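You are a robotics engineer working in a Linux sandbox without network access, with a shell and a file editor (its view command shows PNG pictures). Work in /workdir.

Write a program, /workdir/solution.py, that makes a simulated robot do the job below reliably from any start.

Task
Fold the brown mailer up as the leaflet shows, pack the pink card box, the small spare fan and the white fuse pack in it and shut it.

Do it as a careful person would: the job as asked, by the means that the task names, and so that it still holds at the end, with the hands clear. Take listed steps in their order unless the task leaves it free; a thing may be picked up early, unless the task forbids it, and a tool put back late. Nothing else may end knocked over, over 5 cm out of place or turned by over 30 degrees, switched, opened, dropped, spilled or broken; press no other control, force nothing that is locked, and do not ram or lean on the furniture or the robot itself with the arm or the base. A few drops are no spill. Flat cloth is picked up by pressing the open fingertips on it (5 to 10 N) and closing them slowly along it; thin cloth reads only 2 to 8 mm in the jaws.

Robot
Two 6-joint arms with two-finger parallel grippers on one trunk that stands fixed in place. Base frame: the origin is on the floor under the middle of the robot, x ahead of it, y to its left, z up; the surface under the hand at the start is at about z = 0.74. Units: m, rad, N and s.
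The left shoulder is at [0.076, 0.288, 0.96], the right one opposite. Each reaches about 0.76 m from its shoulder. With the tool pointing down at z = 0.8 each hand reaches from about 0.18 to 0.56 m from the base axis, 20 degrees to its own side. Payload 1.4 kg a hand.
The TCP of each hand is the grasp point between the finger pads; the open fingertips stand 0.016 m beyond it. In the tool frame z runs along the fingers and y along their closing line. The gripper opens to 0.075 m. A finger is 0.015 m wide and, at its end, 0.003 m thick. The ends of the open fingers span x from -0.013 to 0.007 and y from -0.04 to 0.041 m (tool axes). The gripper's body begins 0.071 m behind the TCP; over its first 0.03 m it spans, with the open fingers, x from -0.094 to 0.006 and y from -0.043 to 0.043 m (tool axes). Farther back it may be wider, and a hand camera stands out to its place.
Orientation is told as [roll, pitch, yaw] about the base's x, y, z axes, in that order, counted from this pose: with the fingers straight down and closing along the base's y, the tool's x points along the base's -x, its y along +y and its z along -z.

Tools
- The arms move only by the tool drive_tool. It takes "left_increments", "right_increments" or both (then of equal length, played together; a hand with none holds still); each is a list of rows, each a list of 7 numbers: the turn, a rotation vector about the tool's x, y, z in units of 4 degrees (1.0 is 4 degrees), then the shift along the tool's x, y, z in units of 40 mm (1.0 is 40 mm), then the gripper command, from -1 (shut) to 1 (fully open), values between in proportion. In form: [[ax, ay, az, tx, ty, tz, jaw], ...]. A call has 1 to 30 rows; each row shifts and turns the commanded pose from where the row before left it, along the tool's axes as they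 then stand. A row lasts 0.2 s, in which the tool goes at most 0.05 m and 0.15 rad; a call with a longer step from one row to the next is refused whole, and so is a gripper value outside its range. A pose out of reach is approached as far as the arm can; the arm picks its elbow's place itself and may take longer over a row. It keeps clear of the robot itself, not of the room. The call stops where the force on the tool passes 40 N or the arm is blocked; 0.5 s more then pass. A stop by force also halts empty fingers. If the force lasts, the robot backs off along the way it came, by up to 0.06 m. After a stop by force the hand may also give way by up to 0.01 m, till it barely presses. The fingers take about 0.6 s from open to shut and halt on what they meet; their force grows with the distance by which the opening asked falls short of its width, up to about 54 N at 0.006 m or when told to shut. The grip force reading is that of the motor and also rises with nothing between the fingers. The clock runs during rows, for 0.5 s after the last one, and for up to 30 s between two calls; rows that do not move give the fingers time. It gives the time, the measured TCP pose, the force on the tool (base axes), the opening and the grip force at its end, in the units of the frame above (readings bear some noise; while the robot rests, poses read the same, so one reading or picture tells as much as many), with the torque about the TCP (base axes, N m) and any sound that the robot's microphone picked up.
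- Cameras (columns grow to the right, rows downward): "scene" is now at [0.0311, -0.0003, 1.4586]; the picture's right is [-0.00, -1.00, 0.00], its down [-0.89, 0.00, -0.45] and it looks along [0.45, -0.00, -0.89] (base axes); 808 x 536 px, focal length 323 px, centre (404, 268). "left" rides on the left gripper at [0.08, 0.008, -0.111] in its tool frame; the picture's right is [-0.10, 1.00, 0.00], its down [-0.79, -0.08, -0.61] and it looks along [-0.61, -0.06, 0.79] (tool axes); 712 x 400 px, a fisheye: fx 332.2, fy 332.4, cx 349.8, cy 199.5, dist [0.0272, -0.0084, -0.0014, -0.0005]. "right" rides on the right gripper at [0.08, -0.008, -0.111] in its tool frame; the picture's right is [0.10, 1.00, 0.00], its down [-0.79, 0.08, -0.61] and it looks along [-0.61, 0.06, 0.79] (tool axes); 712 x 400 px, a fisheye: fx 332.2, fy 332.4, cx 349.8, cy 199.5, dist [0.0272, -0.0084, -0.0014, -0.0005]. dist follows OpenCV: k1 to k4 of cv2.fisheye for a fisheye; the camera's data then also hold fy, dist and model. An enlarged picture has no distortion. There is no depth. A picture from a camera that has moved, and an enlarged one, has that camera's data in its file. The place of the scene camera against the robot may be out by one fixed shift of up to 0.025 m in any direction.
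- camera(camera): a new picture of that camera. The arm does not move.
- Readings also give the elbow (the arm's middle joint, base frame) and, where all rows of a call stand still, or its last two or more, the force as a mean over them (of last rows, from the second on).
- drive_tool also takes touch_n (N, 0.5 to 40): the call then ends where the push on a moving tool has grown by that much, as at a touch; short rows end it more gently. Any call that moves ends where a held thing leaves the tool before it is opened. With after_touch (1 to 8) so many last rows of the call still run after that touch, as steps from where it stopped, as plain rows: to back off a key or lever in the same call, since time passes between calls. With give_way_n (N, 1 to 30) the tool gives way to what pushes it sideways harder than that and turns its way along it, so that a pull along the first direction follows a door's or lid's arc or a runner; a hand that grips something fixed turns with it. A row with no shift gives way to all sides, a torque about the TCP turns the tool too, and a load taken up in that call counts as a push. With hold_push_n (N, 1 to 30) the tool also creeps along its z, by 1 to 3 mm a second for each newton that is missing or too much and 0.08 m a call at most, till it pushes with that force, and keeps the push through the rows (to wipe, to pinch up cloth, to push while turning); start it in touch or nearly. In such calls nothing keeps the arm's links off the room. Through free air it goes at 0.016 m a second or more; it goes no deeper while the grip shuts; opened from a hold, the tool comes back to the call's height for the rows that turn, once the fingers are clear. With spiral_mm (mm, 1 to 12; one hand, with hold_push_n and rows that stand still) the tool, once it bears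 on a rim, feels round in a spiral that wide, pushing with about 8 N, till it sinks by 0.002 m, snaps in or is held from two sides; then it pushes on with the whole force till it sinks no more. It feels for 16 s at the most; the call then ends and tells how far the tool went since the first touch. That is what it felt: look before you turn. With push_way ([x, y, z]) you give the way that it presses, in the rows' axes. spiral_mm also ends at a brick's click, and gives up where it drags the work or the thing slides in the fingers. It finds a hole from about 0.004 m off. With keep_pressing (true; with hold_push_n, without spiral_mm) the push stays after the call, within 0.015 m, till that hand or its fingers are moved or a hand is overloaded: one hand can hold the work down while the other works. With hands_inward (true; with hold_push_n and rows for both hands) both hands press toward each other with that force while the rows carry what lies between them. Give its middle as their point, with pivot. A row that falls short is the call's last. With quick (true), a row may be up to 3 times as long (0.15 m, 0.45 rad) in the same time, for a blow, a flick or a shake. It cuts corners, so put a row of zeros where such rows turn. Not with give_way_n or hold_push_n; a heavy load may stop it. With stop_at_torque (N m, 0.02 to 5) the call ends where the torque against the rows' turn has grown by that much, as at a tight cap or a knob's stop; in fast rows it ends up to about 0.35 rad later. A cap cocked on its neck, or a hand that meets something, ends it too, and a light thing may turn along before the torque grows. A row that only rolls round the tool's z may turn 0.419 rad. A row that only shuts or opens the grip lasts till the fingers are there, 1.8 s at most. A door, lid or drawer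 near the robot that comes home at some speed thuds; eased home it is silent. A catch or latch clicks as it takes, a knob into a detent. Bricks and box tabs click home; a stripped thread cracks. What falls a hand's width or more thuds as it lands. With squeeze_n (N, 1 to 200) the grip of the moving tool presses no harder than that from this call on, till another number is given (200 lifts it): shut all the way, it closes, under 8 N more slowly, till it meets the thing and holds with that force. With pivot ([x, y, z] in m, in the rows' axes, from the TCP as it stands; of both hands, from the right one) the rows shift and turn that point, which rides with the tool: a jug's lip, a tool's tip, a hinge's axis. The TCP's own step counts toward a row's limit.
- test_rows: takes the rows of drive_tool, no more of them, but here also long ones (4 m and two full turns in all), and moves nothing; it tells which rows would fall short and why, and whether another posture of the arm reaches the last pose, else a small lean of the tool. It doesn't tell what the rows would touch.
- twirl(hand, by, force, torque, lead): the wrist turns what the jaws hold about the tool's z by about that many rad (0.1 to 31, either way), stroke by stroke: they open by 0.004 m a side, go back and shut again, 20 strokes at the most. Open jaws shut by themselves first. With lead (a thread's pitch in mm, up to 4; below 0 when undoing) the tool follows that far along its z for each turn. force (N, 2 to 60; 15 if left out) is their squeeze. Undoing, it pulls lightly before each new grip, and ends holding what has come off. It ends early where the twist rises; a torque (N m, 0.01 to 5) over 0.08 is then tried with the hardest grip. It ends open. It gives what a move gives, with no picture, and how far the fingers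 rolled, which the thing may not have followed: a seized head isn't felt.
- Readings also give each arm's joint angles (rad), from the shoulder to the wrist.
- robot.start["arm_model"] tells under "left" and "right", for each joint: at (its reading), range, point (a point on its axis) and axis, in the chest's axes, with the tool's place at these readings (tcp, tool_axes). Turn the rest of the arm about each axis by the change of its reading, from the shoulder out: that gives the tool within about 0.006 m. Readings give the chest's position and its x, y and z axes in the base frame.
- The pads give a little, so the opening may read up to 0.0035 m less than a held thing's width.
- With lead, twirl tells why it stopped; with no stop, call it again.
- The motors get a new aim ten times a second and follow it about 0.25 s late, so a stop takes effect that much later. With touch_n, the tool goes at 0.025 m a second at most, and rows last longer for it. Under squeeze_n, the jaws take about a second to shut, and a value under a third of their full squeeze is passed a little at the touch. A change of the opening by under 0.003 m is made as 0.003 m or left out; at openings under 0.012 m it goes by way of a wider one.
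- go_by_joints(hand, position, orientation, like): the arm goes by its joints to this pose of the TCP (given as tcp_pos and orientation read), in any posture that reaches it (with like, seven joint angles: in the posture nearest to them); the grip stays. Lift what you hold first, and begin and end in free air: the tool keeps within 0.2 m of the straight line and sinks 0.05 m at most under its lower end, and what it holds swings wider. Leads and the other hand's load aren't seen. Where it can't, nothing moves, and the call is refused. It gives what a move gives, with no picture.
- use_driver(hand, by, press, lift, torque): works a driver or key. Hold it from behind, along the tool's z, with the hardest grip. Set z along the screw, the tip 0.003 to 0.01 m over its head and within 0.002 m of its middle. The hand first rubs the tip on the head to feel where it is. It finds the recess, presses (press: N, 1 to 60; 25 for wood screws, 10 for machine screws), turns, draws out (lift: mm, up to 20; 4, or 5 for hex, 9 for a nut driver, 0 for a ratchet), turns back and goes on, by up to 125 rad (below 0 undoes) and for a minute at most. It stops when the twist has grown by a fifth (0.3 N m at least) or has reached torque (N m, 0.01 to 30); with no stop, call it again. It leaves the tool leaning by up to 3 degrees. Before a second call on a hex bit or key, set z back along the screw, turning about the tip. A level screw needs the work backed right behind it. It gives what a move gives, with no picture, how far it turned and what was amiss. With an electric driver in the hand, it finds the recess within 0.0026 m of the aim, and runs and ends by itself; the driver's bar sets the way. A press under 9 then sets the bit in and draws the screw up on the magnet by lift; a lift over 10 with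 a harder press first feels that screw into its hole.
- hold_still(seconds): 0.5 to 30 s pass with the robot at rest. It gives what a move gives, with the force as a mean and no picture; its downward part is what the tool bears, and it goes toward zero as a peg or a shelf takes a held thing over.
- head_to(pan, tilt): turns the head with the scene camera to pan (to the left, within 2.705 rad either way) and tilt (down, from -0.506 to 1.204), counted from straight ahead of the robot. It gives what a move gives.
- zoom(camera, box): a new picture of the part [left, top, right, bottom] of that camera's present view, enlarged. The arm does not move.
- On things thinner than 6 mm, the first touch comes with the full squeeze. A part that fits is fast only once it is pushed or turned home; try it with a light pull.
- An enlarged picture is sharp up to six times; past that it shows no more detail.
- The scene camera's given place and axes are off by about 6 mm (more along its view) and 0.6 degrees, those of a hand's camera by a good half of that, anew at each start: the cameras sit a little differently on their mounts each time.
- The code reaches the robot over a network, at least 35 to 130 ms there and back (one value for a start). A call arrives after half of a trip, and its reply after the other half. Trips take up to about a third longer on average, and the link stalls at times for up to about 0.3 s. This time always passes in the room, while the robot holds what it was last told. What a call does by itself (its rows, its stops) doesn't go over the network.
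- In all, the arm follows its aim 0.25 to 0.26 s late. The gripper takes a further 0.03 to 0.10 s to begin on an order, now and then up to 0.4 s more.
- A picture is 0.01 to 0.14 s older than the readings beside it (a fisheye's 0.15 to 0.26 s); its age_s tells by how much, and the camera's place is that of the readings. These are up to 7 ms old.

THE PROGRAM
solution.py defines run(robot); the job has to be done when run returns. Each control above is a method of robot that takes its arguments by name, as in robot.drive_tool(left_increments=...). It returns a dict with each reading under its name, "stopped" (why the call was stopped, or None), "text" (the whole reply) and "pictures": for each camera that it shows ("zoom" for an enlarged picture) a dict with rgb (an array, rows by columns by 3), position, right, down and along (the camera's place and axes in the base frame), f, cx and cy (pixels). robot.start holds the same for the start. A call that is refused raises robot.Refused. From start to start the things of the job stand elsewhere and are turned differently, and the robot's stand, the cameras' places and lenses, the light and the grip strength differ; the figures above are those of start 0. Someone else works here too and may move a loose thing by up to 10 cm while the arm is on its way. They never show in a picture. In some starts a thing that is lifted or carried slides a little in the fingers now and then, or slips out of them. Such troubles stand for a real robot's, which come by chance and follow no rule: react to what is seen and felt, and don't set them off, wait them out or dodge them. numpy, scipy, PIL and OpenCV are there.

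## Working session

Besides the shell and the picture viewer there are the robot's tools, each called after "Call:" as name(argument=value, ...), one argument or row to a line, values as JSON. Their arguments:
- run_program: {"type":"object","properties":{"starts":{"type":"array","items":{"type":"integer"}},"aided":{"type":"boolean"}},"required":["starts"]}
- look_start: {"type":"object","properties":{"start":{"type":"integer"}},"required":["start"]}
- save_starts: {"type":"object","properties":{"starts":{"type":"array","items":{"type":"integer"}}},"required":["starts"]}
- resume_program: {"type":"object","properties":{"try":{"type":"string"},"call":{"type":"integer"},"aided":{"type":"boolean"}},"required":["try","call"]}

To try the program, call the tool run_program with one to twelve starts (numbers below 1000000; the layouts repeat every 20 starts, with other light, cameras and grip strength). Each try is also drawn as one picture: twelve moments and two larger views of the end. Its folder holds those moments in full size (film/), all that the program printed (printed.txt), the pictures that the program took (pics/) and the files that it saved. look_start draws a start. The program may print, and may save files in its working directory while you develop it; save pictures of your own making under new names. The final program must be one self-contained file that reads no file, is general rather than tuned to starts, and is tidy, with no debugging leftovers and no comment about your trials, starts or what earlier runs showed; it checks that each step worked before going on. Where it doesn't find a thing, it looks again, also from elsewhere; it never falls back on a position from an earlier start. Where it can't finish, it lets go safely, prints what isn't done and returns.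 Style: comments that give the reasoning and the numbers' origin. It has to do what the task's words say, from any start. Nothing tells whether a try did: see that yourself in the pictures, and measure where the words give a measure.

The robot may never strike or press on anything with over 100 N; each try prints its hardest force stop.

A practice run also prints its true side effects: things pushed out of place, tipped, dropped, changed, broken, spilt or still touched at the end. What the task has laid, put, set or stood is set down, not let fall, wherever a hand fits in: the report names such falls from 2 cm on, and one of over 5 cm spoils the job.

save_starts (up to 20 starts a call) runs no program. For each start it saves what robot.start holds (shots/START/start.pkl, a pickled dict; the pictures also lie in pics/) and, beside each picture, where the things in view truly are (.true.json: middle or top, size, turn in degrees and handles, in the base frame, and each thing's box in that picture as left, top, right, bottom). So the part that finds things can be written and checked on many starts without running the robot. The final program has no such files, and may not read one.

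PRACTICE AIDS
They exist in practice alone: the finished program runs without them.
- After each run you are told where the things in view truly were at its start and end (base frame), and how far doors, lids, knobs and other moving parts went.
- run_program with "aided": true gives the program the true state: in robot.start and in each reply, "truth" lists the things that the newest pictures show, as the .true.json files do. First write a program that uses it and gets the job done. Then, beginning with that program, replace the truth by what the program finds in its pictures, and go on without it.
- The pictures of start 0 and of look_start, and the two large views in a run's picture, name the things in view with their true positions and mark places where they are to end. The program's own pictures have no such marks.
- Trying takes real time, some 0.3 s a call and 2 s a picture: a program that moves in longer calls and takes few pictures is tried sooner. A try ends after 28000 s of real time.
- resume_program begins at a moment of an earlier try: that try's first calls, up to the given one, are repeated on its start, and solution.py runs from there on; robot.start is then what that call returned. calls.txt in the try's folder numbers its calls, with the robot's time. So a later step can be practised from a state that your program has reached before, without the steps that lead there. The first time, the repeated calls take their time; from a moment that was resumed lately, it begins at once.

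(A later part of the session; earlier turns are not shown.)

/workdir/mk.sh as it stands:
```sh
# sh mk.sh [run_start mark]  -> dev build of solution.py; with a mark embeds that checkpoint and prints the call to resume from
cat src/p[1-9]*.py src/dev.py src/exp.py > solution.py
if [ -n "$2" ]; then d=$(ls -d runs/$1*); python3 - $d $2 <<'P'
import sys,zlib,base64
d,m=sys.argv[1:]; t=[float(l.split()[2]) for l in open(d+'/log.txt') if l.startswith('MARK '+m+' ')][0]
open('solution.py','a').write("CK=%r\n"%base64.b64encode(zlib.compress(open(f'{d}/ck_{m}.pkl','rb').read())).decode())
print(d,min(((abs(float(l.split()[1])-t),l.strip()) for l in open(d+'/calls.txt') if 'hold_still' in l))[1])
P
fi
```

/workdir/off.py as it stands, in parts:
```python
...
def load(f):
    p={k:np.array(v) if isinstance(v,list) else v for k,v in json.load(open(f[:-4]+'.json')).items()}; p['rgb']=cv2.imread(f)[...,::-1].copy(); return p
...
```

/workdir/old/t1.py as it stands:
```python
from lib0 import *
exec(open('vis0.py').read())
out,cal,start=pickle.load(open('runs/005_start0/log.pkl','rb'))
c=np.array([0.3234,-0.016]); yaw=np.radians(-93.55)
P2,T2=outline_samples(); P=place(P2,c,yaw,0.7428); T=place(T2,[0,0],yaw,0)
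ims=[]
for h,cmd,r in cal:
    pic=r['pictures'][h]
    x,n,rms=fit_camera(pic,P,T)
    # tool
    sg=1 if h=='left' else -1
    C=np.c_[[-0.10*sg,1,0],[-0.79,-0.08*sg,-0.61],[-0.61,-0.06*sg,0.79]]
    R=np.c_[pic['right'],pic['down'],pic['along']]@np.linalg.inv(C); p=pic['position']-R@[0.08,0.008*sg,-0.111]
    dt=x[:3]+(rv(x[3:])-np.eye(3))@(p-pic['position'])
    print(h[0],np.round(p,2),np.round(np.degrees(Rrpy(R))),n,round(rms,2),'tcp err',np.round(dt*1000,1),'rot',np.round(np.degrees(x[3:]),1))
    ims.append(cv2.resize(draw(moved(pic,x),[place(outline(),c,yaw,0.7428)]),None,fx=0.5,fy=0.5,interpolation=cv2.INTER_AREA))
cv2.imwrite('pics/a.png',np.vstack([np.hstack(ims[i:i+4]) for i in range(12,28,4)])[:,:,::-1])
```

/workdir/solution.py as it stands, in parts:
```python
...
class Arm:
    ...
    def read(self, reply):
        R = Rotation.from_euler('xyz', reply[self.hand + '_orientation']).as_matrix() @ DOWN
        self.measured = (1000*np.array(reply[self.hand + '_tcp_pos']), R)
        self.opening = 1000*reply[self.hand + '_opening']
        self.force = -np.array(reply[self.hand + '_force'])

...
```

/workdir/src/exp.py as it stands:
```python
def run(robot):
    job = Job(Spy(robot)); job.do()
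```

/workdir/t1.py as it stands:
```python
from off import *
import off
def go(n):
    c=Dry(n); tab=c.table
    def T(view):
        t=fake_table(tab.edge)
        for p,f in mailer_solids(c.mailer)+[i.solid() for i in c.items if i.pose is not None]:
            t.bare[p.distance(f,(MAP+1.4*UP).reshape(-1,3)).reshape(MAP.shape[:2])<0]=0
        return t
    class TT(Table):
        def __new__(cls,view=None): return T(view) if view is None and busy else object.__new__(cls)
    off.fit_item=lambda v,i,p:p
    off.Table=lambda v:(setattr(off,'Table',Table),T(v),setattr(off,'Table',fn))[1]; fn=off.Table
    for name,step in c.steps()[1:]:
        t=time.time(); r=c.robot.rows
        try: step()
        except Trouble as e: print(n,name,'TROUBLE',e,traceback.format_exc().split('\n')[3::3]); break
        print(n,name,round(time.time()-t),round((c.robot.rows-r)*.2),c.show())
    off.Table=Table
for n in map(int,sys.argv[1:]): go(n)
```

```bash
cd /workdir && (python3 t1.py 0 12 2>&1 | grep -v '   held' > o1.txt &); python3 t1.py 2 6 2>&1 | grep -v '   held'; sleep 5; cat o1.txt
```

```text
   aside black [450. 184.  99.] -> [456. 354.  90.] 90 0
2 move the things out of the way 2 24 walls:-62@ ql:26@grip black stand:60@grip black hands:378@
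   stroke [ 495.9 -114.3 -109.4] -> [473.  -0. -90.] [-133.2  -53.3] [101 119]
2 fold the front wall 2 151 walls:-52@grip black qr:23@grip black ql:26@front top hands:49@slid
2 crease the back wall 1 52 qr:17@carried ql:19@carried walls:27@base up stand:60@base up
   CLOSE right 12 25 0
2 fold the back wall 1 70 qr:10@carried ql:10@carried walls:12@carried stand:59@carried
2 fold the right side 2 158 ql:13@held stand:19@back_earR top hands:24@roll 160 walls:27@pinched ear
2 fold the left side 2 158 stand:17@back_earL top ql:26@back_earL top qr:28@press 14 hands:30@roll 160
2 pack the pink card box 2 102 qr:8@carried ql:26@carried walls:27@carried stand:57@press 14
2 pack the small spare fan 1 50 walls:18@grip pink ql:26@grip black stand:59@grip pink hands:361@grip black
2 pack the white fuse pack 1 49 qr:9@grip black walls:27@grip black stand:59@grip white hands:355@grip white
2 fold the left wing 1 65 ql:26@sweep 156 f3.7 qr:28@grip white walls:32@carried stand:48@sweep 156 f3.7
2 fold the right wing 1 77 walls:26@carried qr:27@sweep 156 f3.7 ql:27@sweep 156 f3.7 hands:50@sweep 140 f2.7
2 bend the tuck 1 77 stand:12@tuck 124 ql:15@carried qr:19@tuck 90 walls:27@carried
2 shut the lid 0 43 qr:27@pressed walls:27@pressed stand:58@pressed hands:228@lid (60, 116) [-5. -0.  6.]
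   aside black [424. 159.  -3.] -> [408. 354.   0.] 180 0
6 move the things out of the way 1 24 ql:17@ walls:34@grip black stand:58@grip black hands:170@
   stroke [ 467.  -124.9 -107. ] -> [423.   0. -90.] [-133.2  -53.3] [ 73.  209.3]
6 fold the front wall 2 153 ql:26@front top walls:26@grip black qr:27@front top hands:49@slid
6 crease the back wall 1 52 qr:17@carried ql:19@carried walls:27@base up stand:60@base up
   CLOSE right 12 25 0
6 fold the back wall 1 70 qr:10@carried ql:10@carried walls:12@carried stand:59@carried
6 fold the right side 2 158 ql:13@held stand:19@back_earR top hands:24@roll 160 walls:27@pinched ear
6 fold the left side 2 158 stand:17@back_earL top ql:26@back_earL top qr:28@press 14 hands:30@roll 160
   aside pink [ 669. -423.   92.] -> [ 408. -414.  180.] 35 48
6 pack the pink card box 3 126 qr:10@carried walls:22@carried ql:26@carried stand:28@grip pink
6 pack the small spare fan 1 48 walls:23@grip pink ql:26@grip black stand:57@grip pink hands:361@grip black
6 pack the white fuse pack 1 50 qr:9@grip black walls:27@grip white stand:59@grip white hands:355@grip white
6 fold the left wing 1 65 ql:26@sweep 156 f3.7 qr:28@grip white walls:32@carried stand:48@sweep 156 f3.7
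6 fold the right wing 1 77 walls:26@carried qr:27@sweep 156 f3.7 ql:27@sweep 156 f3.7 hands:50@sweep 140 f2.7
6 bend the tuck 1 77 stand:12@tuck 124 ql:15@carried qr:19@tuck 90 walls:27@carried
6 shut the lid 0 43 qr:27@pressed walls:27@pressed stand:58@pressed hands:228@lid (60, 116) [-5. -0.  6.]
   aside black [ 427.  310. -158.] -> [408. 354. -90.] 270 0
   aside pink [ 430. -286.  121.] -> [ 408. -354.  180.] 0 0
   aside white [ 508. -228.  112.] -> [ 516. -354.  180.] 0 0
0 move the things out of the way 5 70 qr:24@grip white ql:26@grip black walls:26@grip white stand:56@grip white
   stroke [323.4 -16.2 -93.7] -> [342.  -0. -90.] [-133.2  -53.3] [ 73.  209.3]
0 fold the front wall 2 141 stand:2@slid ql:26@front top qr:26@grip white walls:27@front
0 crease the back wall 0 50 qr:27@base up walls:27@base up ql:39@carried stand:43@pinched wall
0 fold the back wall 1 69 qr:9@carried ql:18@carried walls:26@carried stand:49@sweep 153 f0.0
0 fold the right side 2 158 stand:19@back_earR top ql:21@held hands:24@roll 160 walls:27@pinched ear
0 fold the left side 2 158 stand:17@back_earL top ql:26@back_earL top qr:28@press 14 hands:30@roll 160
0 pack the pink card box 1 91 ql:26@carried qr:27@grip pink walls:27@carried stand:56@carried
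0 pack the small spare fan 0 44 ql:26@grip black walls:27@grip black stand:57@grip pink hands:361@grip black
0 pack the white fuse pack 1 53 qr:8@grip black walls:27@grip white stand:59@grip white hands:355@grip white
0 fold the left wing 1 65 ql:26@sweep 156 f3.7 qr:28@grip white walls:32@carried stand:48@sweep 156 f3.7
0 fold the right wing 1 77 walls:26@carried qr:27@sweep 156 f3.7 ql:27@sweep 156 f3.7 hands:50@sweep 140 f2.7
0 bend the tuck 1 77 stand:12@tuck 124 ql:15@carried qr:19@tuck 90 walls:27@carried
0 shut the lid 1 43 qr:27@pressed walls:27@pressed stand:58@pressed hands:228@lid (60, 116) [-5. -0.  6.]
   aside black [351. 165. -77.] -> [408. 354. -90.] 270 0
12 move the things out of the way 1 25 ql:23@ walls:34@grip black stand:58@grip black hands:190@
   stroke [ 495.  -156.1   31.2] -> [391.4 -43.3 -43.8] [-73.  209.3] [133.2 -53.3]
   stroke [391.4 -43.3 -43.8] -> [373.   0. -90.] [-101  119] [133.2 -53.3]
12 fold the front wall 3 208 qr:6@grip black ql:26@front top walls:27@front stand:33@slid
12 crease the back wall 0 51 qr:27@base up walls:27@base up ql:30@carried stand:59@carried
12 fold the back wall 1 69 ql:15@carried qr:21@carried walls:22@carried stand:57@carried
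12 fold the right side 2 158 ql:17@held stand:19@back_earR top hands:24@roll 160 walls:27@pinched ear
12 fold the left side 2 158 stand:17@back_earL top ql:26@back_earL top qr:28@press 14 hands:30@roll 160
12 pack the pink card box 2 98 qr:9@carried walls:24@carried ql:26@carried stand:57@press 14
12 pack the small spare fan 0 44 ql:26@grip black walls:27@grip black stand:57@grip pink hands:361@grip black
   aside white [ 404. -495.   62.] -> [ 408. -354.  180.] 0 48
   CLOSE right 3 13 1
12 pack the white fuse pack 2 79 walls:4@grip black qr:14@grip black stand:34@grip white hands:355@grip white
12 fold the left wing 1 65 ql:26@sweep 156 f3.7 qr:28@grip white walls:32@carried stand:48@sweep 156 f3.7
12 fold the right wing 1 77 walls:26@carried qr:27@sweep 156 f3.7 ql:27@sweep 156 f3.7 hands:50@sweep 140 f2.7
12 bend the tuck 1 77 stand:12@tuck 124 ql:15@carried qr:19@tuck 90 walls:27@carried
12 shut the lid 0 43 qr:27@pressed walls:27@pressed stand:58@pressed hands:228@lid (60, 116) [-5. -0.  6.]
```

```bash
cd /workdir && sh mk.sh && python3 -c "import ast;ast.parse(open('solution.py').read())"
```

```text
(no output)
```

Call:
run_program(
  starts=[0,1,2,7],
  aided=true,
)

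```text
start 0: the program ran to its end; ended at 844 s after 294 calls; force stops 0; side effects: spares box is still touched; spares box back is still touched; picture: runs/061_start0/film.png
truly, at the start (base frame, m): brown mailer middle [0.323, -0.016, 0.741], turned -94.0 degrees; pink card box middle [0.43, -0.286, 0.748], turned 121.0 degrees; brown mailer inside top [0.327, -0.016, 0.743], turned -94.0 degrees; small spare fan middle [0.427, 0.31, 0.748], turned -158.0 degrees; white fuse pack middle [0.508, -0.228, 0.748], turned 112.0 degrees; brown mailer right inner wall middle [0.311, -0.204, 0.741], turned to -0.0 degrees (shut 90.0, open 0.0); brown mailer left outer wall middle [0.331, 0.104, 0.741], turned to -0.0 degrees (shut 90.0, open 0.0); brown mailer right wall top middle [0.313, -0.171, 0.741], turned to -0.0 degrees (shut 90.0, open 0.0); brown mailer left wall top middle [0.333, 0.138, 0.741], turned to -0.0 degrees (shut 90.0, open 0.0); brown mailer left front ear middle [0.249, 0.096, 0.741], turned to -0.0 degrees (shut 90.0, open 0.0); brown mailer left back ear middle [0.412, 0.086, 0.741], turned to 0.0 degrees (shut 90.0, open 0.0); brown mailer right outer wall middle [0.316, -0.136, 0.741], turned to -0.0 degrees (shut 90.0, open 0.0); brown mailer left inner wall middle [0.335, 0.172, 0.741], turned to -0.0 degrees (shut 90.0, open 0.0); brown mailer right back ear middle [0.398, -0.129, 0.741], turned to 0.0 degrees (shut 90.0, open 0.0); brown mailer front wall middle [0.241, -0.011, 0.741], turned to -0.0 degrees (shut 90.0, open 0.0); brown mailer back wall middle [0.406, -0.021, 0.741], turned to -0.0 degrees (shut 90.0, open 0.0)
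truly, at the end (base frame, m): brown mailer middle [0.336, -0.005, 0.741], turned -91.0 degrees; pink card box middle [0.402, -0.355, 0.748], turned 179.0 degrees; brown mailer inside top [0.34, -0.005, 0.743], turned -91.0 degrees; small spare fan middle [0.412, 0.349, 0.748], turned -180.0 degrees; white fuse pack middle [0.511, -0.356, 0.748], turned 179.0 degrees; brown mailer left back ear middle [0.418, 0.102, 0.741], turned to 0.1 degrees (shut 90.0, open 0.0); brown mailer back wall middle [0.419, -0.006, 0.741], turned to 0.0 degrees (shut 90.0, open 0.0); brown mailer left outer wall middle [0.337, 0.115, 0.742], turned to 0.0 degrees (shut 90.0, open 0.0); brown mailer right front ear middle [0.253, -0.111, 0.742], turned to 0.1 degrees (shut 90.0, open 0.0); brown mailer front wall middle [0.253, -0.004, 0.742], turned to 0.0 degrees (shut 90.0, open 0.0); brown mailer left wall top middle [0.337, 0.15, 0.742], turned to 0.0 degrees (shut 90.0, open 0.0); brown mailer left lid wing middle [0.501, 0.093, 0.742], turned to 0.0 degrees (shut 90.0, open 0.0); brown mailer lid middle [0.5, -0.007, 0.741], turned to 0.0 degrees (shut 90.0, open 0.0); brown mailer right outer wall middle [0.334, -0.125, 0.742], turned to 0.0 degrees (shut 90.0, open 0.0); brown mailer left inner wall middle [0.338, 0.184, 0.742], turned to -0.0 degrees (shut 90.0, open 0.0); brown mailer left front ear middle [0.255, 0.104, 0.742], turned to 0.0 degrees (shut 90.0, open 0.0)
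truly, parts that move: brown mailer right inner wall turns from 90 (shut) to 0 (open) degrees: -0 at the start, -0 to -0 on the way, -0 at the end; brown mailer left outer wall turns from 90 (shut) to 0 (open) degrees: -0 at the start, -0 to -0 on the way, 0 at the end; brown mailer right wall top turns from 90 (shut) to 0 (open) degrees: -0 at the start, -0 to -0 on the way, -0 at the end; brown mailer left wall top turns from 90 (shut) to 0 (open) degrees: -0 at the start, -0 to -0 on the way, 0 at the end; brown mailer left front ear turns from 90 (shut) to 0 (open) degrees: -0 at the start, -0 to -0 on the way, 0 at the end; brown mailer left back ear turns from 90 (shut) to 0 (open) degrees: 0 at the start, 0 to 0.1 on the way, 0.1 at the end; brown mailer right outer wall turns from 90 (shut) to 0 (open) degrees: -0 at the start, -0 to -0 on the way, 0 at the end; brown mailer left inner wall turns from 90 (shut) to 0 (open) degrees: -0 at the start, -0 to -0 on the way, -0 at the end

start 1: the program ran to its end; ended at 566 s after 207 calls; force stops 0; side effects: spares box front is still touched; picture: runs/061_start1/film.png
truly, at the start (base frame, m): brown mailer middle [0.552, -0.088, 0.741], turned 70.0 degrees; pink card box middle [0.397, -0.379, 0.748], turned -32.0 degrees; brown mailer inside top [0.548, -0.087, 0.743], turned 70.0 degrees; small spare fan middle [0.401, 0.22, 0.748], turned -72.0 degrees; brown mailer tuck flap middle [0.324, -0.007, 0.741], turned to -0.0 degrees (shut 90.0, open 0.0); brown mailer lid middle [0.397, -0.033, 0.741], turned to -0.0 degrees (shut 90.0, open 0.0); brown mailer left lid wing middle [0.364, -0.127, 0.741], turned to 0.0 degrees (shut 90.0, open 0.0); brown mailer right lid wing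 middle [0.431, 0.061, 0.741], turned to 0.0 degrees (shut 90.0, open 0.0); brown mailer left back ear middle [0.439, -0.162, 0.741], turned to 0.0 degrees (shut 90.0, open 0.0); brown mailer left inner wall middle [0.489, -0.266, 0.741], turned to -0.0 degrees (shut 90.0, open 0.0); brown mailer left wall top middle [0.501, -0.234, 0.741], turned to -0.0 degrees (shut 90.0, open 0.0); brown mailer left outer wall middle [0.512, -0.201, 0.741], turned to -0.0 degrees (shut 90.0, open 0.0); brown mailer back wall middle [0.474, -0.06, 0.741], turned to -0.0 degrees (shut 90.0, open 0.0); brown mailer right back ear middle [0.511, 0.041, 0.741], turned to 0.0 degrees (shut 90.0, open 0.0); brown mailer left front ear middle [0.593, -0.216, 0.741], turned to -0.0 degrees (shut 90.0, open 0.0); brown mailer right outer wall middle [0.592, 0.025, 0.741], turned to -0.0 degrees (shut 90.0, open 0.0)
truly, at the end (base frame, m): brown mailer middle [0.416, -0.013, 0.741], turned -106.0 degrees; pink card box middle [0.397, -0.379, 0.748], turned -32.0 degrees; brown mailer inside top [0.419, -0.014, 0.743], turned -106.0 degrees; small spare fan middle [0.404, 0.353, 0.748], turned -90.0 degrees; white fuse pack middle [0.638, -0.361, 0.748], turned -39.0 degrees; brown mailer left front ear middle [0.394, 0.105, 0.772], turned to -1.1 degrees (shut 90.0, open 0.0); brown mailer front wall middle [0.366, 0.001, 0.773], turned to 90.2 degrees (shut 90.0, open 0.0); brown mailer left outer wall middle [0.448, 0.103, 0.742], turned to 0.0 degrees (shut 90.0, open 0.0); brown mailer left wall top middle [0.457, 0.137, 0.742], turned to 0.3 degrees (shut 90.0, open 0.0); brown mailer left inner wall middle [0.466, 0.169, 0.742], turned to -0.0 degrees (shut 90.0, open 0.0); brown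 mailer left back ear middle [0.523, 0.069, 0.742], turned to 0.1 degrees (shut 90.0, open 0.0); brown mailer back wall middle [0.496, -0.035, 0.742], turned to -0.0 degrees (shut 90.0, open 0.0); brown mailer right front ear middle [0.337, -0.102, 0.772], turned to -1.1 degrees (shut 90.0, open 0.0); brown mailer right outer wall middle [0.383, -0.128, 0.742], turned to 0.2 degrees (shut 90.0, open 0.0); brown mailer right back ear middle [0.465, -0.138, 0.742], turned to 0.3 degrees (shut 90.0, open 0.0); brown mailer left lid wing middle [0.601, 0.04, 0.742], turned to 0.1 degrees (shut 90.0, open 0.0)
truly, parts that move: brown mailer tuck flap turns from 90 (shut) to 0 (open) degrees: -0 at the start, -0 to 0.1 on the way, -0 at the end; brown mailer lid turns from 90 (shut) to 0 (open) degrees: -0 at the start, -0 to 0.1 on the way, 0.1 at the end; brown mailer left lid wing turns from 90 (shut) to 0 (open) degrees: 0 at the start, 0 to 0.1 on the way, 0.1 at the end; brown mailer right lid wing turns from 90 (shut) to 0 (open) degrees: 0 at the start, 0 to 0 on the way, 0 at the end; brown mailer left back ear turns from 90 (shut) to 0 (open) degrees: 0 at the start, 0 to 0.1 on the way, 0.1 at the end; brown mailer left inner wall turns from 90 (shut) to 0 (open) degrees: -0 at the start, -0 to -0 on the way, -0 at the end; brown mailer left wall top turns from 90 (shut) to 0 (open) degrees: -0 at the start, -0 to 0.3 on the way, 0.3 at the end; brown mailer left outer wall turns from 90 (shut) to 0 (open) degrees: -0 at the start, -0.1 to 0.1 on the way, 0 at the end

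start 2: the program ran to its end; ended at 417 s after 164 calls; force stops 0; side effects: none; picture: runs/061_start2/film.png
truly, at the start (base frame, m): brown mailer middle [0.496, -0.114, 0.741], turned -109.0 degrees; pink card box middle [0.568, -0.359, 0.748], turned 101.0 degrees; brown mailer inside top [0.5, -0.116, 0.743], turned -109.0 degrees; small spare fan middle [0.45, 0.184, 0.748], turned 99.0 degrees; white fuse pack middle [0.49, -0.401, 0.748], turned -113.0 degrees; brown mailer left front ear middle [0.455, 0.014, 0.741], turned to -0.0 degrees (shut 90.0, open 0.0); brown mailer front wall middle [0.418, -0.087, 0.741], turned to 0.0 degrees (shut 90.0, open 0.0); brown mailer right front ear middle [0.383, -0.189, 0.741], turned to -0.0 degrees (shut 90.0, open 0.0); brown mailer left outer wall middle [0.536, -0.001, 0.741], turned to -0.0 degrees (shut 90.0, open 0.0); brown mailer left wall top middle [0.547, 0.032, 0.741], turned to -0.0 degrees (shut 90.0, open 0.0); brown mailer left inner wall middle [0.558, 0.064, 0.741], turned to -0.0 degrees (shut 90.0, open 0.0); brown mailer right inner wall middle [0.433, -0.292, 0.741], turned to -0.0 degrees (shut 90.0, open 0.0); brown mailer right outer wall middle [0.456, -0.227, 0.741], turned to -0.0 degrees (shut 90.0, open 0.0); brown mailer left back ear middle [0.608, -0.04, 0.741], turned to 0.0 degrees (shut 90.0, open 0.0); brown mailer right wall top middle [0.445, -0.26, 0.741], turned to -0.0 degrees (shut 90.0, open 0.0); brown mailer back wall middle [0.574, -0.142, 0.741], turned to -0.0 degrees (shut 90.0, open 0.0)
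truly, at the end (base frame, m): brown mailer middle [0.467, -0.021, 0.742], turned -86.0 degrees; pink card box middle [0.568, -0.359, 0.748], turned 101.0 degrees; brown mailer inside top [0.471, -0.02, 0.743], turned -86.0 degrees; small spare fan middle [0.446, 0.355, 0.748], turned 91.0 degrees; white fuse pack middle [0.49, -0.401, 0.748], turned -113.0 degrees; brown mailer left front ear middle [0.387, 0.082, 0.763], turned to 0.0 degrees (shut 90.0, open 0.0); brown mailer front wall middle [0.394, -0.026, 0.763], turned to 44.8 degrees (shut 90.0, open 0.0); brown mailer left outer wall middle [0.459, 0.099, 0.742], turned to 0.1 degrees (shut 90.0, open 0.0); brown mailer left wall top middle [0.457, 0.134, 0.742], turned to -0.0 degrees (shut 90.0, open 0.0); brown mailer left inner wall middle [0.455, 0.168, 0.742], turned to 0.0 degrees (shut 90.0, open 0.0); brown mailer left back ear middle [0.541, 0.092, 0.742], turned to 0.1 degrees (shut 90.0, open 0.0); brown mailer back wall middle [0.55, -0.015, 0.742], turned to -0.0 degrees (shut 90.0, open 0.0); brown mailer right front ear middle [0.402, -0.133, 0.763], turned to 0.1 degrees (shut 90.0, open 0.0); brown mailer right outer wall middle [0.476, -0.14, 0.742], turned to -0.0 degrees (shut 90.0, open 0.0); brown mailer right back ear middle [0.556, -0.122, 0.742], turned to 0.1 degrees (shut 90.0, open 0.0); brown mailer left lid wing middle [0.624, 0.09, 0.742], turned to 0.1 degrees (shut 90.0, open 0.0)
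truly, parts that move: brown mailer left front ear turns from 90 (shut) to 0 (open) degrees: -0 at the start, -0 to -0 on the way, 0 at the end; brown mailer front wall turns from 90 (shut) to 0 (open) degrees: 0 at the start, 0 to 84.3 on the way, 44.8 at the end; brown mailer right front ear turns from 90 (shut) to 0 (open) degrees: -0 at the start, -0 to 0.1 on the way, 0.1 at the end; brown mailer left outer wall turns from 90 (shut) to 0 (open) degrees: -0 at the start, -0 to 0.1 on the way, 0.1 at the end; brown mailer left wall top turns from 90 (shut) to 0 (open) degrees: -0 at the start, -0 to -0 on the way, -0 at the end; brown mailer left inner wall turns from 90 (shut) to 0 (open) degrees: -0 at the start, -0 to -0 on the way, 0 at the end; brown mailer right inner wall turns from 90 (shut) to 0 (open) degrees: -0 at the start, -0 to -0 on the way, -0 at the end; brown mailer right outer wall turns from 90 (shut) to 0 (open) degrees: -0 at the start, -0 to -0 on the way, -0 at the end

start 7: the program ran to its end; ended at 239 s after 116 calls; force stops 0; side effects: none; picture: runs/061_start7/film.png
truly, at the start (base frame, m): brown mailer middle [0.471, -0.017, 0.741], turned -84.0 degrees; pink card box middle [0.396, -0.326, 0.748], turned 34.0 degrees; brown mailer inside top [0.475, -0.017, 0.743], turned -84.0 degrees; small spare fan middle [0.555, 0.193, 0.748], turned 56.0 degrees; white fuse pack middle [0.508, -0.331, 0.748], turned 91.0 degrees; brown mailer right front ear middle [0.401, -0.132, 0.741], turned to -0.0 degrees (shut 90.0, open 0.0); brown mailer right inner wall middle [0.49, -0.205, 0.741], turned to -0.0 degrees (shut 90.0, open 0.0); brown mailer right wall top middle [0.487, -0.171, 0.741], turned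 to -0.0 degrees (shut 90.0, open 0.0); brown mailer right outer wall middle [0.483, -0.136, 0.741], turned to -0.0 degrees (shut 90.0, open 0.0); brown mailer front wall middle [0.389, -0.026, 0.741], turned to 0.0 degrees (shut 90.0, open 0.0); brown mailer right back ear middle [0.563, -0.116, 0.741], turned to 0.0 degrees (shut 90.0, open 0.0); brown mailer left inner wall middle [0.451, 0.171, 0.741], turned to -0.0 degrees (shut 90.0, open 0.0); brown mailer left front ear middle [0.379, 0.082, 0.741], turned to -0.0 degrees (shut 90.0, open 0.0); brown mailer back wall middle [0.554, -0.008, 0.741], turned to -0.0 degrees (shut 90.0, open 0.0); brown mailer left wall top middle [0.455, 0.137, 0.741], turned to -0.0 degrees (shut 90.0, open 0.0); brown mailer right lid wing middle [0.645, -0.1, 0.741], turned to 0.0 degrees (shut 90.0, open 0.0)
truly, at the end (base frame, m): brown mailer middle [0.471, -0.017, 0.741], turned -84.0 degrees; pink card box middle [0.396, -0.326, 0.748], turned 34.0 degrees; brown mailer inside top [0.475, -0.017, 0.743], turned -84.0 degrees; small spare fan middle [0.555, 0.193, 0.748], turned 56.0 degrees; white fuse pack middle [0.454, -0.401, 0.748], turned 110.0 degrees; brown mailer right inner wall middle [0.49, -0.205, 0.741], turned to -0.0 degrees (shut 90.0, open 0.0); brown mailer right wall top middle [0.487, -0.171, 0.741], turned to -0.0 degrees (shut 90.0, open 0.0); brown mailer right outer wall middle [0.483, -0.136, 0.741], turned to -0.0 degrees (shut 90.0, open 0.0); brown mailer right back ear middle [0.563, -0.116, 0.741], turned to 0.0 degrees (shut 90.0, open 0.0); brown mailer right front ear middle [0.401, -0.132, 0.741], turned to -0.0 degrees (shut 90.0, open 0.0); brown mailer right lid wing middle [0.645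, -0.1, 0.741], turned to 0.0 degrees (shut 90.0, open 0.0); brown mailer back wall middle [0.554, -0.008, 0.741], turned to -0.0 degrees (shut 90.0, open 0.0); brown mailer front wall middle [0.389, -0.026, 0.741], turned to 0.0 degrees (shut 90.0, open 0.0); brown mailer lid middle [0.635, 0.0, 0.741], turned to -0.0 degrees (shut 90.0, open 0.0); brown mailer tuck flap middle [0.712, 0.008, 0.741], turned to -0.0 degrees (shut 90.0, open 0.0); leaflet middle [0.869, -0.077, 0.873], turned -96.0 degrees
truly, parts that move: brown mailer right front ear turns from 90 (shut) to 0 (open) degrees: -0 at the start, -0 to -0 on the way, -0 at the end; brown mailer right inner wall turns from 90 (shut) to 0 (open) degrees: -0 at the start, -0 to -0 on the way, -0 at the end; brown mailer right wall top turns from 90 (shut) to 0 (open) degrees: -0 at the start, -0 to -0 on the way, -0 at the end; brown mailer right outer wall turns from 90 (shut) to 0 (open) degrees: -0 at the start, -0 to -0 on the way, -0 at the end; brown mailer front wall turns from 90 (shut) to 0 (open) degrees: 0 at the start, 0 to 0 on the way, 0 at the end; brown mailer right back ear turns from 90 (shut) to 0 (open) degrees: 0 at the start, 0 to 0 on the way, 0 at the end; brown mailer left inner wall turns from 90 (shut) to 0 (open) degrees: -0 at the start, -0 to -0 on the way, -0 at the end; brown mailer left front ear turns from 90 (shut) to 0 (open) degrees: -0 at the start, -0 to -0 on the way, -0 at the end
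```

```bash
cd /workdir; for s in 0 1 2 7; do echo "#### $s"; cut -c1-220 runs/061_start$s/log.txt | grep -v -e '   search' -e '   fit' | head -${N:-70}; done
```

```text
#### 0
== 0 look round and calibrate the arms
   seen #4 wrong99 n114 x=334(+10.9~0.2) y=-18(-1.8~0.2) yaw=-94(+0.1~0.0)
   seen #19 wrong87 n111 x=334(+10.8~0.2) y=-18(-1.8~0.2) yaw=-94(+0.1~0.0)
   seen #34 wrong84 n113 x=334(+10.9~0.2) y=-18(-1.9~0.2) yaw=-94(+0.1~0.0)
CAL cost 50 28 worst rms [0.9 1.1 1.1 1.4] blank err [0.8, 1.4, 0.5]
CAL cost 46 28 worst rms [0.9 1.  1.1 1.4] blank err [0.8, 1.5, 0.5]
MARK s1 245.3
== 1 move the things out of the way
   seen #37 wrong0 n292 x=324(+0.8~0.1) y=-15(+1.5~0.1) yaw=-93(+0.5~0.0)
   item pink [ 431.7 -283.9  121. ] err [1.7 2.1] 0.0 true z 0.0 tilt 0 in box 
   item black [425.7 312.1  21.9] err [-1.3  2.1] -0.1 true z 0.0 tilt 0 in box 
   item white [ 509.3 -225.7  112.7] err [1.3 2.3] 0.7 true z 0.0 tilt 0 in box 
   aside black [425.7 312.1  21.9] -> [408. 354.   0.] 180 0
   item black [426.  312.6  21.9] err [-1.   2.6] -0.1 true z 0.0 tilt 0 in box 
262 grip black l[-329,83,28] g49.7 F[0,0,2] x=323 y=-16 yaw=-94
264 grip black l[-372,62,26] g49.7 F[0,-3,2] 
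266 grip black l[-372,63,1] g49.7 F[1,-1,-2] 
   aside pink [ 431.7 -283.9  121. ] -> [ 408. -354.  180.] 0 0
   item pink [ 432.9 -285.6  121.1] err [2.9 0.4] 0.1 true z 0.0 tilt 0 in box 
290 grip pink r[264,122,27] g44.5 F[0,0,1] 
293 grip pink r[336,103,29] g44.5 F[1,-3,1] 
295 grip pink r[336,101,0] g44.5 F[1,0,-1] 
   aside white [ 509.3 -225.7  112.7] -> [ 516. -354.  180.] 0 0
   item white [ 510.3 -226.1  112.7] err [2.3 1.9] 0.7 true z 0.0 tilt 0 in box 
322 grip white r[202,197,26] g31.9 F[0,-2,2] 
326 grip white r[329,210,28] g31.9 F[1,1,0] 
328 grip white r[330,211,0] g31.9 F[0,0,-1] 
MARK s2 341.6
== 2 fold the front wall
   seen #50 wrong0 n291 x=324(+0.8~0.1) y=-15(+1.5~0.1) yaw=-93(+0.5~0.0)
   stroke [323.8 -14.5 -93.5] -> [342.  -0. -90.] [-133.2  -53.3] [ 73.  209.3]
   seen #51 wrong273 n212 x=324(+0.9~0.1) y=-15(+1.5~0.1) yaw=-94(+0.5~0.0)
   seen #52 wrong0 n303 x=330(+0.5~0.1) y=-9(+1.8~0.1) yaw=-91(+0.6~0.0)
385 slid x=329 y=-11 yaw=-92
   seen #53 wrong5 n303 x=330(+0.6~0.1) y=-9(+1.8~0.1) yaw=-91(+0.6~0.0)
   stroke [329.6  -9.2 -91.4] -> [342.  -0. -90.] [-133.2  -53.3] [ 73.  209.3]
   seen #54 wrong292 n220 x=330(+0.7~0.1) y=-9(+1.8~0.1) yaw=-91(+0.6~0.0)
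   seen #55 wrong11 n307 x=331(-0.0~0.1) y=-8(+1.5~0.1) yaw=-92(+0.5~0.0)
429 slid x=331
   seen #56 wrong5 n306 x=331(+0.0~0.1) y=-8(+1.5~0.1) yaw=-92(+0.5~0.0)
   stroke [331.   -8.5 -91.5] -> [342.  -0. -90.] [-133.2  -53.3] [ 73.  209.3]
   seen #57 wrong310 n224 x=331(+0.1~0.1) y=-8(+1.6~0.1) yaw=-92(+0.5~0.0)
   seen #58 wrong0 n303 x=331(+0.1~0.1) y=-8(+1.5~0.1) yaw=-91(+0.5~0.0)
472 slid 
   seen #59 wrong0 n305 x=331(+0.1~0.1) y=-8(+1.6~0.1) yaw=-91(+0.5~0.0)
   stroke [331.1  -8.4 -91.5] -> [342.  -0. -90.] [-133.2  -53.3] [ 73.  209.3]
   seen #60 wrong333 n220 x=331(+0.1~0.1) y=-8(+1.6~0.1) yaw=-91(+0.5~0.0)
   seen #61 wrong8 n304 x=332(+0.9~0.1) y=-8(+1.8~0.1) yaw=-91(+0.0~0.0)
516 slid 
   seen #62 wrong5 n303 x=332(+0.9~0.1) y=-8(+1.8~0.1) yaw=-91(+0.0~0.0)
   stroke [331.9  -8.2 -91. ] -> [342.  -0. -90.] [-133.2  -53.3] [ 73.  209.3]
   seen #63 wrong310 n222 x=332(+1.0~0.1) y=-8(+1.9~0.1) yaw=-91(-0.0~0.0)
   seen #64 wrong5 n308 x=333(+0.9~0.1) y=-7(+2.0~0.1) yaw=-91(+0.1~0.0)
560 slid y=-9
   seen #65 wrong0 n304 x=333(+0.9~0.1) y=-7(+2.0~0.1) yaw=-91(+0.1~0.0)
   stroke [332.9  -7.  -90.9] -> [342.  -0. -90.] [-133.2  -53.3] [ 73.  209.3]
   seen #66 wrong268 n221 x=333(+1.0~0.1) y=-7(+2.1~0.1) yaw=-91(+0.1~0.0)
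   seen #67 wrong9 n306 x=335(+0.6~0.1) y=-6(+1.8~0.1) yaw=-91(+0.3~0.0)
603 slid x=334
   seen #68 wrong0 n304 x=335(+0.6~0.1) y=-6(+1.8~0.1) yaw=-91(+0.3~0.0)
   stroke [334.6  -6.2 -90.7] -> [342.  -0. -90.] [-133.2  -53.3] [ 73.  209.3]
   seen #69 wrong310 n222 x=335(+0.7~0.1) y=-6(+1.9~0.1) yaw=-91(+0.2~0.0)
   seen #70 wrong0 n307 x=335(-0.0~0.1) y=-6(+1.3~0.1) yaw=-90(+0.7~0.0)
647 slid y=-7
   seen #71 wrong0 n307 x=335(+0.1~0.1) y=-6(+1.4~0.1) yaw=-90(+0.7~0.0)
   stroke [335.1  -5.6 -90.3] -> [342.  -0. -90.] [-133.2  -53.3] [ 73.  209.3]
   seen #72 wrong323 n222 x=335(+0.2~0.1) y=-6(+1.4~0.1) yaw=-90(+0.7~0.0)
   seen #73 wrong0 n306 x=336(+0.6~0.1) y=-4(+1.7~0.1) yaw=-90(-0.2~0.0)
691 slid yaw=-90
   seen #74 wrong0 n306 x=336(+0.7~0.1) y=-4(+1.7~0.1) yaw=-90(-0.2~0.0)
#### 1
== 0 look round and calibrate the arms
   seen #4 wrong1371 n121 x=558(+5.7~0.2) y=-103(-15.0~0.2) yaw=70(-0.1~0.1)
   seen #6 wrong1373 n119 x=558(+5.7~0.2) y=-103(-14.9~0.2) yaw=70(-0.0~0.1)
   seen #21 wrong1386 n126 x=558(+5.8~0.2) y=-103(-15.1~0.2) yaw=70(-0.1~0.1)
   seen #23 wrong1378 n127 x=558(+5.8~0.2) y=-103(-15.0~0.2) yaw=70(-0.1~0.1)
   seen #38 wrong1387 n132 x=558(+5.8~0.2) y=-103(-15.2~0.2) yaw=70(-0.1~0.1)
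   seen #40 wrong1386 n134 x=558(+5.9~0.2) y=-103(-15.0~0.2) yaw=70(-0.1~0.1)
CAL cost 46 28 worst rms [0.8 0.9 1.1 1.2] blank err [3.4, -2.4, 0.4]
CAL cost 44 28 worst rms [0.8 0.8 1.  1.2] blank err [3.5, -2.4, 0.4]
MARK s1 248.1
== 1 move the things out of the way
   seen #43 wrong114 n312 x=555(+3.5~0.1) y=-90(-2.4~0.1) yaw=70(+0.4~0.0)
   item pink [ 399.2 -381.4  147.8] err [ 2.2 -2.4] -0.2 true z 0.0 tilt 0 in box 
   item black [403.2 218.2  18.1] err [ 2.2 -1.8] 0.1 true z 0.0 tilt 0 in box 
   item white [ 641.  -364.7  141.1] err [ 3.  -3.7] 0.1 true z 0.0 tilt 0 in box 
   aside black [403.2 218.2  18.1] -> [408. 354.   0.] 180 0
   item black [404.8 218.1  18.1] err [ 3.8 -1.9] 0.1 true z 0.0 tilt 0 in box 
266 grip black l[239,246,29] g49.6 F[0,0,1] x=552 y=-88 yaw=70
267 grip black l[368,290,31] g49.6 F[0,0,0] 
270 grip black l[368,290,3] g49.6 F[0,1,-1] 
MARK s2 279.9
== 2 fold the front wall
   seen #52 wrong109 n312 x=555(+3.5~0.1) y=-90(-2.4~0.1) yaw=70(+0.4~0.0)
   stroke [555.5 -90.4  70.4] -> [500.4 -56.2  20.4] [ 73.  209.3] [-133.2  -53.3]
   seen #53 wrong118 n191 x=556(+3.5~0.1) y=-90(-2.4~0.1) yaw=70(+0.4~0.0)
   seen #54 wrong85 n216 x=480(+3.2~0.1) y=-54(-2.6~0.1) yaw=30(+0.2~0.0)
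328 slid x=477 y=-51 yaw=30
   seen #55 wrong87 n216 x=480(+3.2~0.1) y=-54(-2.6~0.1) yaw=30(+0.2~0.0)
   stroke [480.2 -53.6  30.2] -> [429.3 -83.4 -19.8] [133.2  53.3] [  60 -115]
   seen #56 wrong97 n187 x=480(+3.2~0.1) y=-54(-2.6~0.1) yaw=30(+0.2~0.0)
   seen #57 wrong93 n261 x=442(+2.9~0.2) y=-108(-1.5~0.1) yaw=-5(-0.3~0.0)
385 slid x=439 y=-106 yaw=-5
   seen #58 wrong95 n261 x=442(+3.0~0.2) y=-108(-1.5~0.1) yaw=-5(-0.3~0.0)
   stroke [ 442.  -107.5   -5.3] -> [430.2 -34.2 -55.3] [-73.  209.3] [133.2 -53.3]
   seen #59 wrong97 n234 x=442(+3.0~0.2) y=-108(-1.7~0.1) yaw=-5(-0.3~0.0)
   seen #60 wrong119 n250 x=434(+3.2~0.1) y=-73(-2.4~0.1) yaw=-45(+0.2~0.0)
430 slid x=431 y=-71 yaw=-45
   seen #61 wrong96 n250 x=434(+3.2~0.1) y=-74(-2.5~0.1) yaw=-45(+0.2~0.0)
   stroke [434.2 -73.5 -44.8] -> [419.5  -0.  -90. ] [-101  119] [133.2 -53.3]
   seen #62 wrong105 n217 x=434(+3.1~0.1) y=-74(-2.6~0.1) yaw=-45(+0.2~0.0)
   seen #63 wrong87 n277 x=425(+2.6~0.1) y=-2(-2.3~0.1) yaw=-85(+0.1~0.0)
476 slid x=422 y=0 yaw=-85
   seen #64 wrong93 n276 x=425(+2.7~0.1) y=-2(-2.3~0.1) yaw=-85(+0.1~0.0)
   seen #65 wrong16 n127 x=425(+2.7~0.2) y=-2(-2.5~0.1) yaw=-85(+0.1~0.0)
514 front top r[48,-24,28] g75.0 F[0,8,-6] feL=-2 front=136 feR=-2
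549 front front=81
   seen #66 wrong93 n325 x=426(+2.8~0.1) y=-3(-2.0~0.1) yaw=-84(-0.2~0.0)
   seen #67 wrong43 n242 x=426(+2.8~0.1) y=-3(-2.0~0.1) yaw=-84(-0.2~0.0)
560 pinched wall l[-54,-52,31] g2.1 F[1,0,-3] front=90
MARK s3 560.7
== 3 crease the back wall
566 carried l[-55,-51,29] g2.1 F[0,-1,-11] x=416 y=-13 yaw=-106
   held [ 416.9  -12.8 -105.9]
   seen #68 wrong48 n263 x=418(+2.1~0.1) y=-15(-1.6~0.1) yaw=-106(+0.3~0.0) back=0(+0.1~0.4) lid=1(+0.7~0.5)
566 TROUBLE the right arm finds no free way l[-57,-53,29] g2.1 F[0,-1,-11] r[493,-73,211] g75.0 F[0,0,1] 
['    ~~~~^^', '    ~~~~~~~~~~~^^^^^^^^^^^^^^^^^^^^^^^^^^^^^^^^^^^^^^^^^^^^^^^^^^^^^^^^^^^^^^^^^^^^^^^', '                              ~~~~~~~~~~^^^^^^^^^^^^^^^^^^^', '<run_path>.Trouble: the right arm finds no free way
#### 2
== 0 look round and calibrate the arms
   seen #4 wrong99 n296 x=483(-12.9~0.1) y=-118(-3.7~0.1) yaw=-110(-0.9~0.0)
   seen #19 wrong95 n298 x=483(-12.9~0.1) y=-118(-3.7~0.1) yaw=-110(-0.9~0.0)
   seen #34 wrong94 n298 x=483(-12.9~0.1) y=-118(-3.7~0.1) yaw=-110(-0.9~0.0)
CAL cost 41 28 worst rms [0.9 0.9 0.9 1. ] blank err [-6.9, -3.1, -0.8]
CAL cost 40 28 worst rms [0.8 0.9 0.9 1. ] blank err [-6.9, -3.0, -0.8]
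MARK s1 238.5
== 1 move the things out of the way
   seen #37 wrong90 n301 x=489(-6.9~0.1) y=-117(-3.0~0.1) yaw=-110(-0.8~0.0)
   item pink [ 559.5 -362.5  100.6] err [-8.5 -3.5] -0.4 true z 0.0 tilt 0 in box 
   item black [445.3 182.8   9. ] err [-4.7 -1.2] 0.0 true z 0.0 tilt 0 in box 
   item white [ 481.1 -404.9   66.7] err [-8.9 -3.9] -0.3 true z 0.0 tilt 0 in box 
   aside black [445.3 182.8   9. ] -> [444. 354.   0.] 180 0
   item black [445.9 183.7   9.1] err [-4.1 -0.3] 0.1 true z 0.0 tilt 0 in box 
259 grip black l[-268,-139,29] g49.6 F[0,-2,2] x=496 y=-114 yaw=-109
261 grip black l[-427,-204,26] g49.6 F[2,-5,1] 
263 grip black l[-428,-204,1] g49.6 F[-1,-1,-1] 
MARK s2 274.5
== 2 fold the front wall
   seen #46 wrong94 n300 x=489(-6.9~0.1) y=-117(-3.0~0.1) yaw=-110(-0.8~0.0)
   stroke [ 489.1 -117.  -109.8] -> [461.5  -0.  -90. ] [-133.2  -53.3] [ 73.  209.3]
   seen #47 wrong91 n253 x=489(-6.9~0.1) y=-117(-3.0~0.1) yaw=-110(-0.8~0.0)
   seen #48 wrong78 n297 x=460(-5.8~0.1) y=-22(-2.3~0.1) yaw=-87(-0.1~0.0)
327 slid x=466 y=-20 yaw=-87
   seen #49 wrong83 n296 x=460(-5.8~0.1) y=-22(-2.3~0.1) yaw=-87(-0.1~0.0)
   seen #50 wrong24 n141 x=460(-5.7~0.2) y=-22(-2.3~0.1) yaw=-87(-0.1~0.1)
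366 front top r[52,-53,14] g75.0 F[-1,9,-2] front=81
402 front front=45
   seen #51 wrong2639 n288 x=461(-5.8~0.1) y=-23(-1.9~0.1) yaw=-86(-0.5~0.0)
   seen #53 wrong2718 n287 x=461(-5.8~0.1) y=-23(-1.8~0.1) yaw=-86(-0.5~0.0)
   seen #54 wrong2561 n213 x=461(-5.8~0.1) y=-23(-1.8~0.1) yaw=-87(-0.5~0.0)
   seen #56 wrong2584 n215 x=461(-5.7~0.1) y=-23(-1.8~0.1) yaw=-87(-0.5~0.0)
417 pinched wall l[-58,-52,30] g0.0 F[1,0,0] 
417 TROUBLE the jaws did not close on the wall l[-58,-52,30] g0.0 F[1,0,0] r[433,-271,212] g75.0 F[0,0,1] 
['    ~~~~^^', '    ~~~~~~~~~^^^^^^^^^^^^^^', '    ~~~~~~~~~~^^^^^^^^^^^^^^^^^^^^^^^^^^^^^^^^^^^^^^^^^^^^^^^^^^^^^^^^^^^^^^^^^^^^^^^^^^^^^^^^^^^^^^^^^^^^^', '<run_path>.Trouble: the jaws did not close on the wall']
#### 7
== 0 look round and calibrate the arms
   seen #4 wrong236 n215 x=473(+1.6~0.1) y=-18(-0.7~0.1) yaw=-84(-0.0~0.0)
   seen #19 wrong236 n213 x=473(+1.6~0.1) y=-18(-0.7~0.1) yaw=-84(-0.0~0.0)
   seen #34 wrong234 n213 x=473(+1.5~0.1) y=-18(-0.7~0.1) yaw=-84(-0.0~0.0)
CAL cost 38 28 worst rms [0.8 0.9 0.9 1.2] blank err [-1.1, 2.6, 0.1]
CAL cost 37 28 worst rms [0.8 0.9 0.9 1.2] blank err [-1.1, 2.6, 0.1]
MARK s1 227.7
== 1 move the things out of the way
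   seen #37 wrong196 n391 x=470(-1.1~0.1) y=-14(+2.7~0.1) yaw=-84(+0.1~0.0)
   item pink [ 396.  -325.1   33.9] err [-0.   0.9] -0.1 true z 0.0 tilt 0 in box 
   item black [552.7 196.6  56.2] err [-2.3  3.6] 0.2 true z 0.0 tilt 0 in box 
   item white [ 508.  -329.6   91.9] err [0.  1.4] 0.9 true z 0.0 tilt 0 in box 
   aside white [ 508.  -329.6   91.9] -> [ 492. -354.    0.] 180 0
   item white None
239 TROUBLE the white fuse pack is no longer where it was l[-507,-205,211] g75.2 F[0,-1,0] r[320,5,57] g58.0 F[0,3,0] x=471 y=-17 yaw=-84
['    ~~~~^^', '    ~~~~~~~~~~~~~~^^^^^^', '    ~~~~~~~~~^^^^^^^^^^^^^^^^^^^^^^^^', '<run_path>.Trouble: the white fuse pack is no longer where it was']
```

```bash
cd /workdir && tail -8 runs/061_start0/log.txt | cut -c1-250; python3 - <<'E'
import pickle
for s in (0,1,2,7):
    d,A,*r=pickle.load(open(f'/workdir/runs/061_start{s}/ck_s1.pkl','rb'))
    import numpy as np; np.set_printoptions(precision=1,suppress=True,linewidth=200)
    print(s,r[-1][:2],d['scene_error'][:3],r[-1][2][:len(r[-1][2])//2,:2].min(0))
    for h,a in A.items():
        print('  ',h,a['offset']*1e3,a['base'][1]+a['base'][2]@(60,300*(1 if h=='left' else -1),960)-(60,300*(1 if h=='left' else -1),960),a['camera_error'][:3])
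E
ls runs/061_start2/pics | tail -12
```

```text
   seen #83 wrong6 n308 x=336(+0.0~0.1) y=-3(+1.8~0.1) yaw=-91(+0.5~0.0)
   TIGHT hands,stand,leaflet [72.  0. 97.]
   seen #84 wrong17 n214 x=336(+0.0~0.1) y=-3(+1.8~0.1) yaw=-91(+0.5~0.0)
   TIGHT hands,stand,leaflet [ 76.   0. 194.]
   TIGHT hands,stand,leaflet [ 49.  -1. 194.]
   NOTE right hand out of reach, approached as far as the arm can: row 1 (row 1: the arm would meet the robot's body; short by 0.007 m and 0.0 rad)
844 TROUBLE an arm came too near the robot itself l[-55,45,-1] g74.9 F[0,0,-21] r[52,-92,59] g74.9 F[0,0,-1] 
['    ~~~~^^', '    ~~~~~~~~~^^^^^^^^^^^^^^^^^^^^^^^^^^^^^^^^^^^^^^^^^^^^^^^^^^^^^^^^^^^^^^^^^^^^^^^^^^^^^^^^^^^^^^^^^^^^^^^^', '  File "solution.py", line 784, in move', '']
0 (np.float64(250.5), {'right': np.float64(615.0), 'left': np.float64(576.0)}) [ 6.4 -2.1 -6.1] [ 675. -321.]
   left [-2.7  8.1 -9.4 39.   4.7 34.8] [ 9.2  2.1 -2.3] [ 2.3 -0.5 -2.8]
   right [ -3.2  -1.8 -13.  -33.1 -26.1  14.8] [-7.3 -2.2 -1.5] [ 5.8 -1.2 -2.5]
1 (np.float64(346.5), {'right': np.float64(624.0), 'left': np.float64(576.0)}) [ 14.1   1.4 -19.4] [ 744. -366.]
   left [ -2.9  -4.5  -4.8  38.5 -13.8 -65. ] [13.4 -1.9 -4.6] [ 1.2  1.2 -0.8]
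   right [  5.4  -2.4  -9.5 -63.8  30.8 -14. ] [-12.8   1.6   0.4] [ 2.3  0.5 -4.3]
2 (np.float64(388.5), {'right': np.float64(672.0), 'left': np.float64(525.0)}) [ 5.4 -4.5 -0.3] [ 765. -177.]
   left [ -2.7   3.3  -1.4  16.5 -28.2  14.9] [ 2.4  2.6 -1.8] [-1.4 -3.5 -4. ]
   right [-4.7 -6.1 -1.6 13.6  2.5 52.9] [-3.2 -2.6 -0.9] [-2.6 -1.5  7.6]
7 (np.float64(295.5), {'right': np.float64(564.0), 'left': np.float64(630.0)}) [ 2.4  1.6 -8.7] [ 756. -342.]
   left [-7.   4.  -6.3 26.3  2.7 29.1] [ 4.1  1.1 -3.8] [ 1.4 -2.7 -4.4]
   right [ -3.    3.4 -12.9 -11.2 -27.2   2.2] [-3.7 -1.1 -1. ] [-4.1  4.9 -2.4]
192_zoom.json
192_zoom.png
193_scene.json
193_scene.png
194_zoom.json
194_zoom.png
197_zoom.json
197_zoom.png
198_scene.json
198_scene.png
199_zoom.json
199_zoom.png
```

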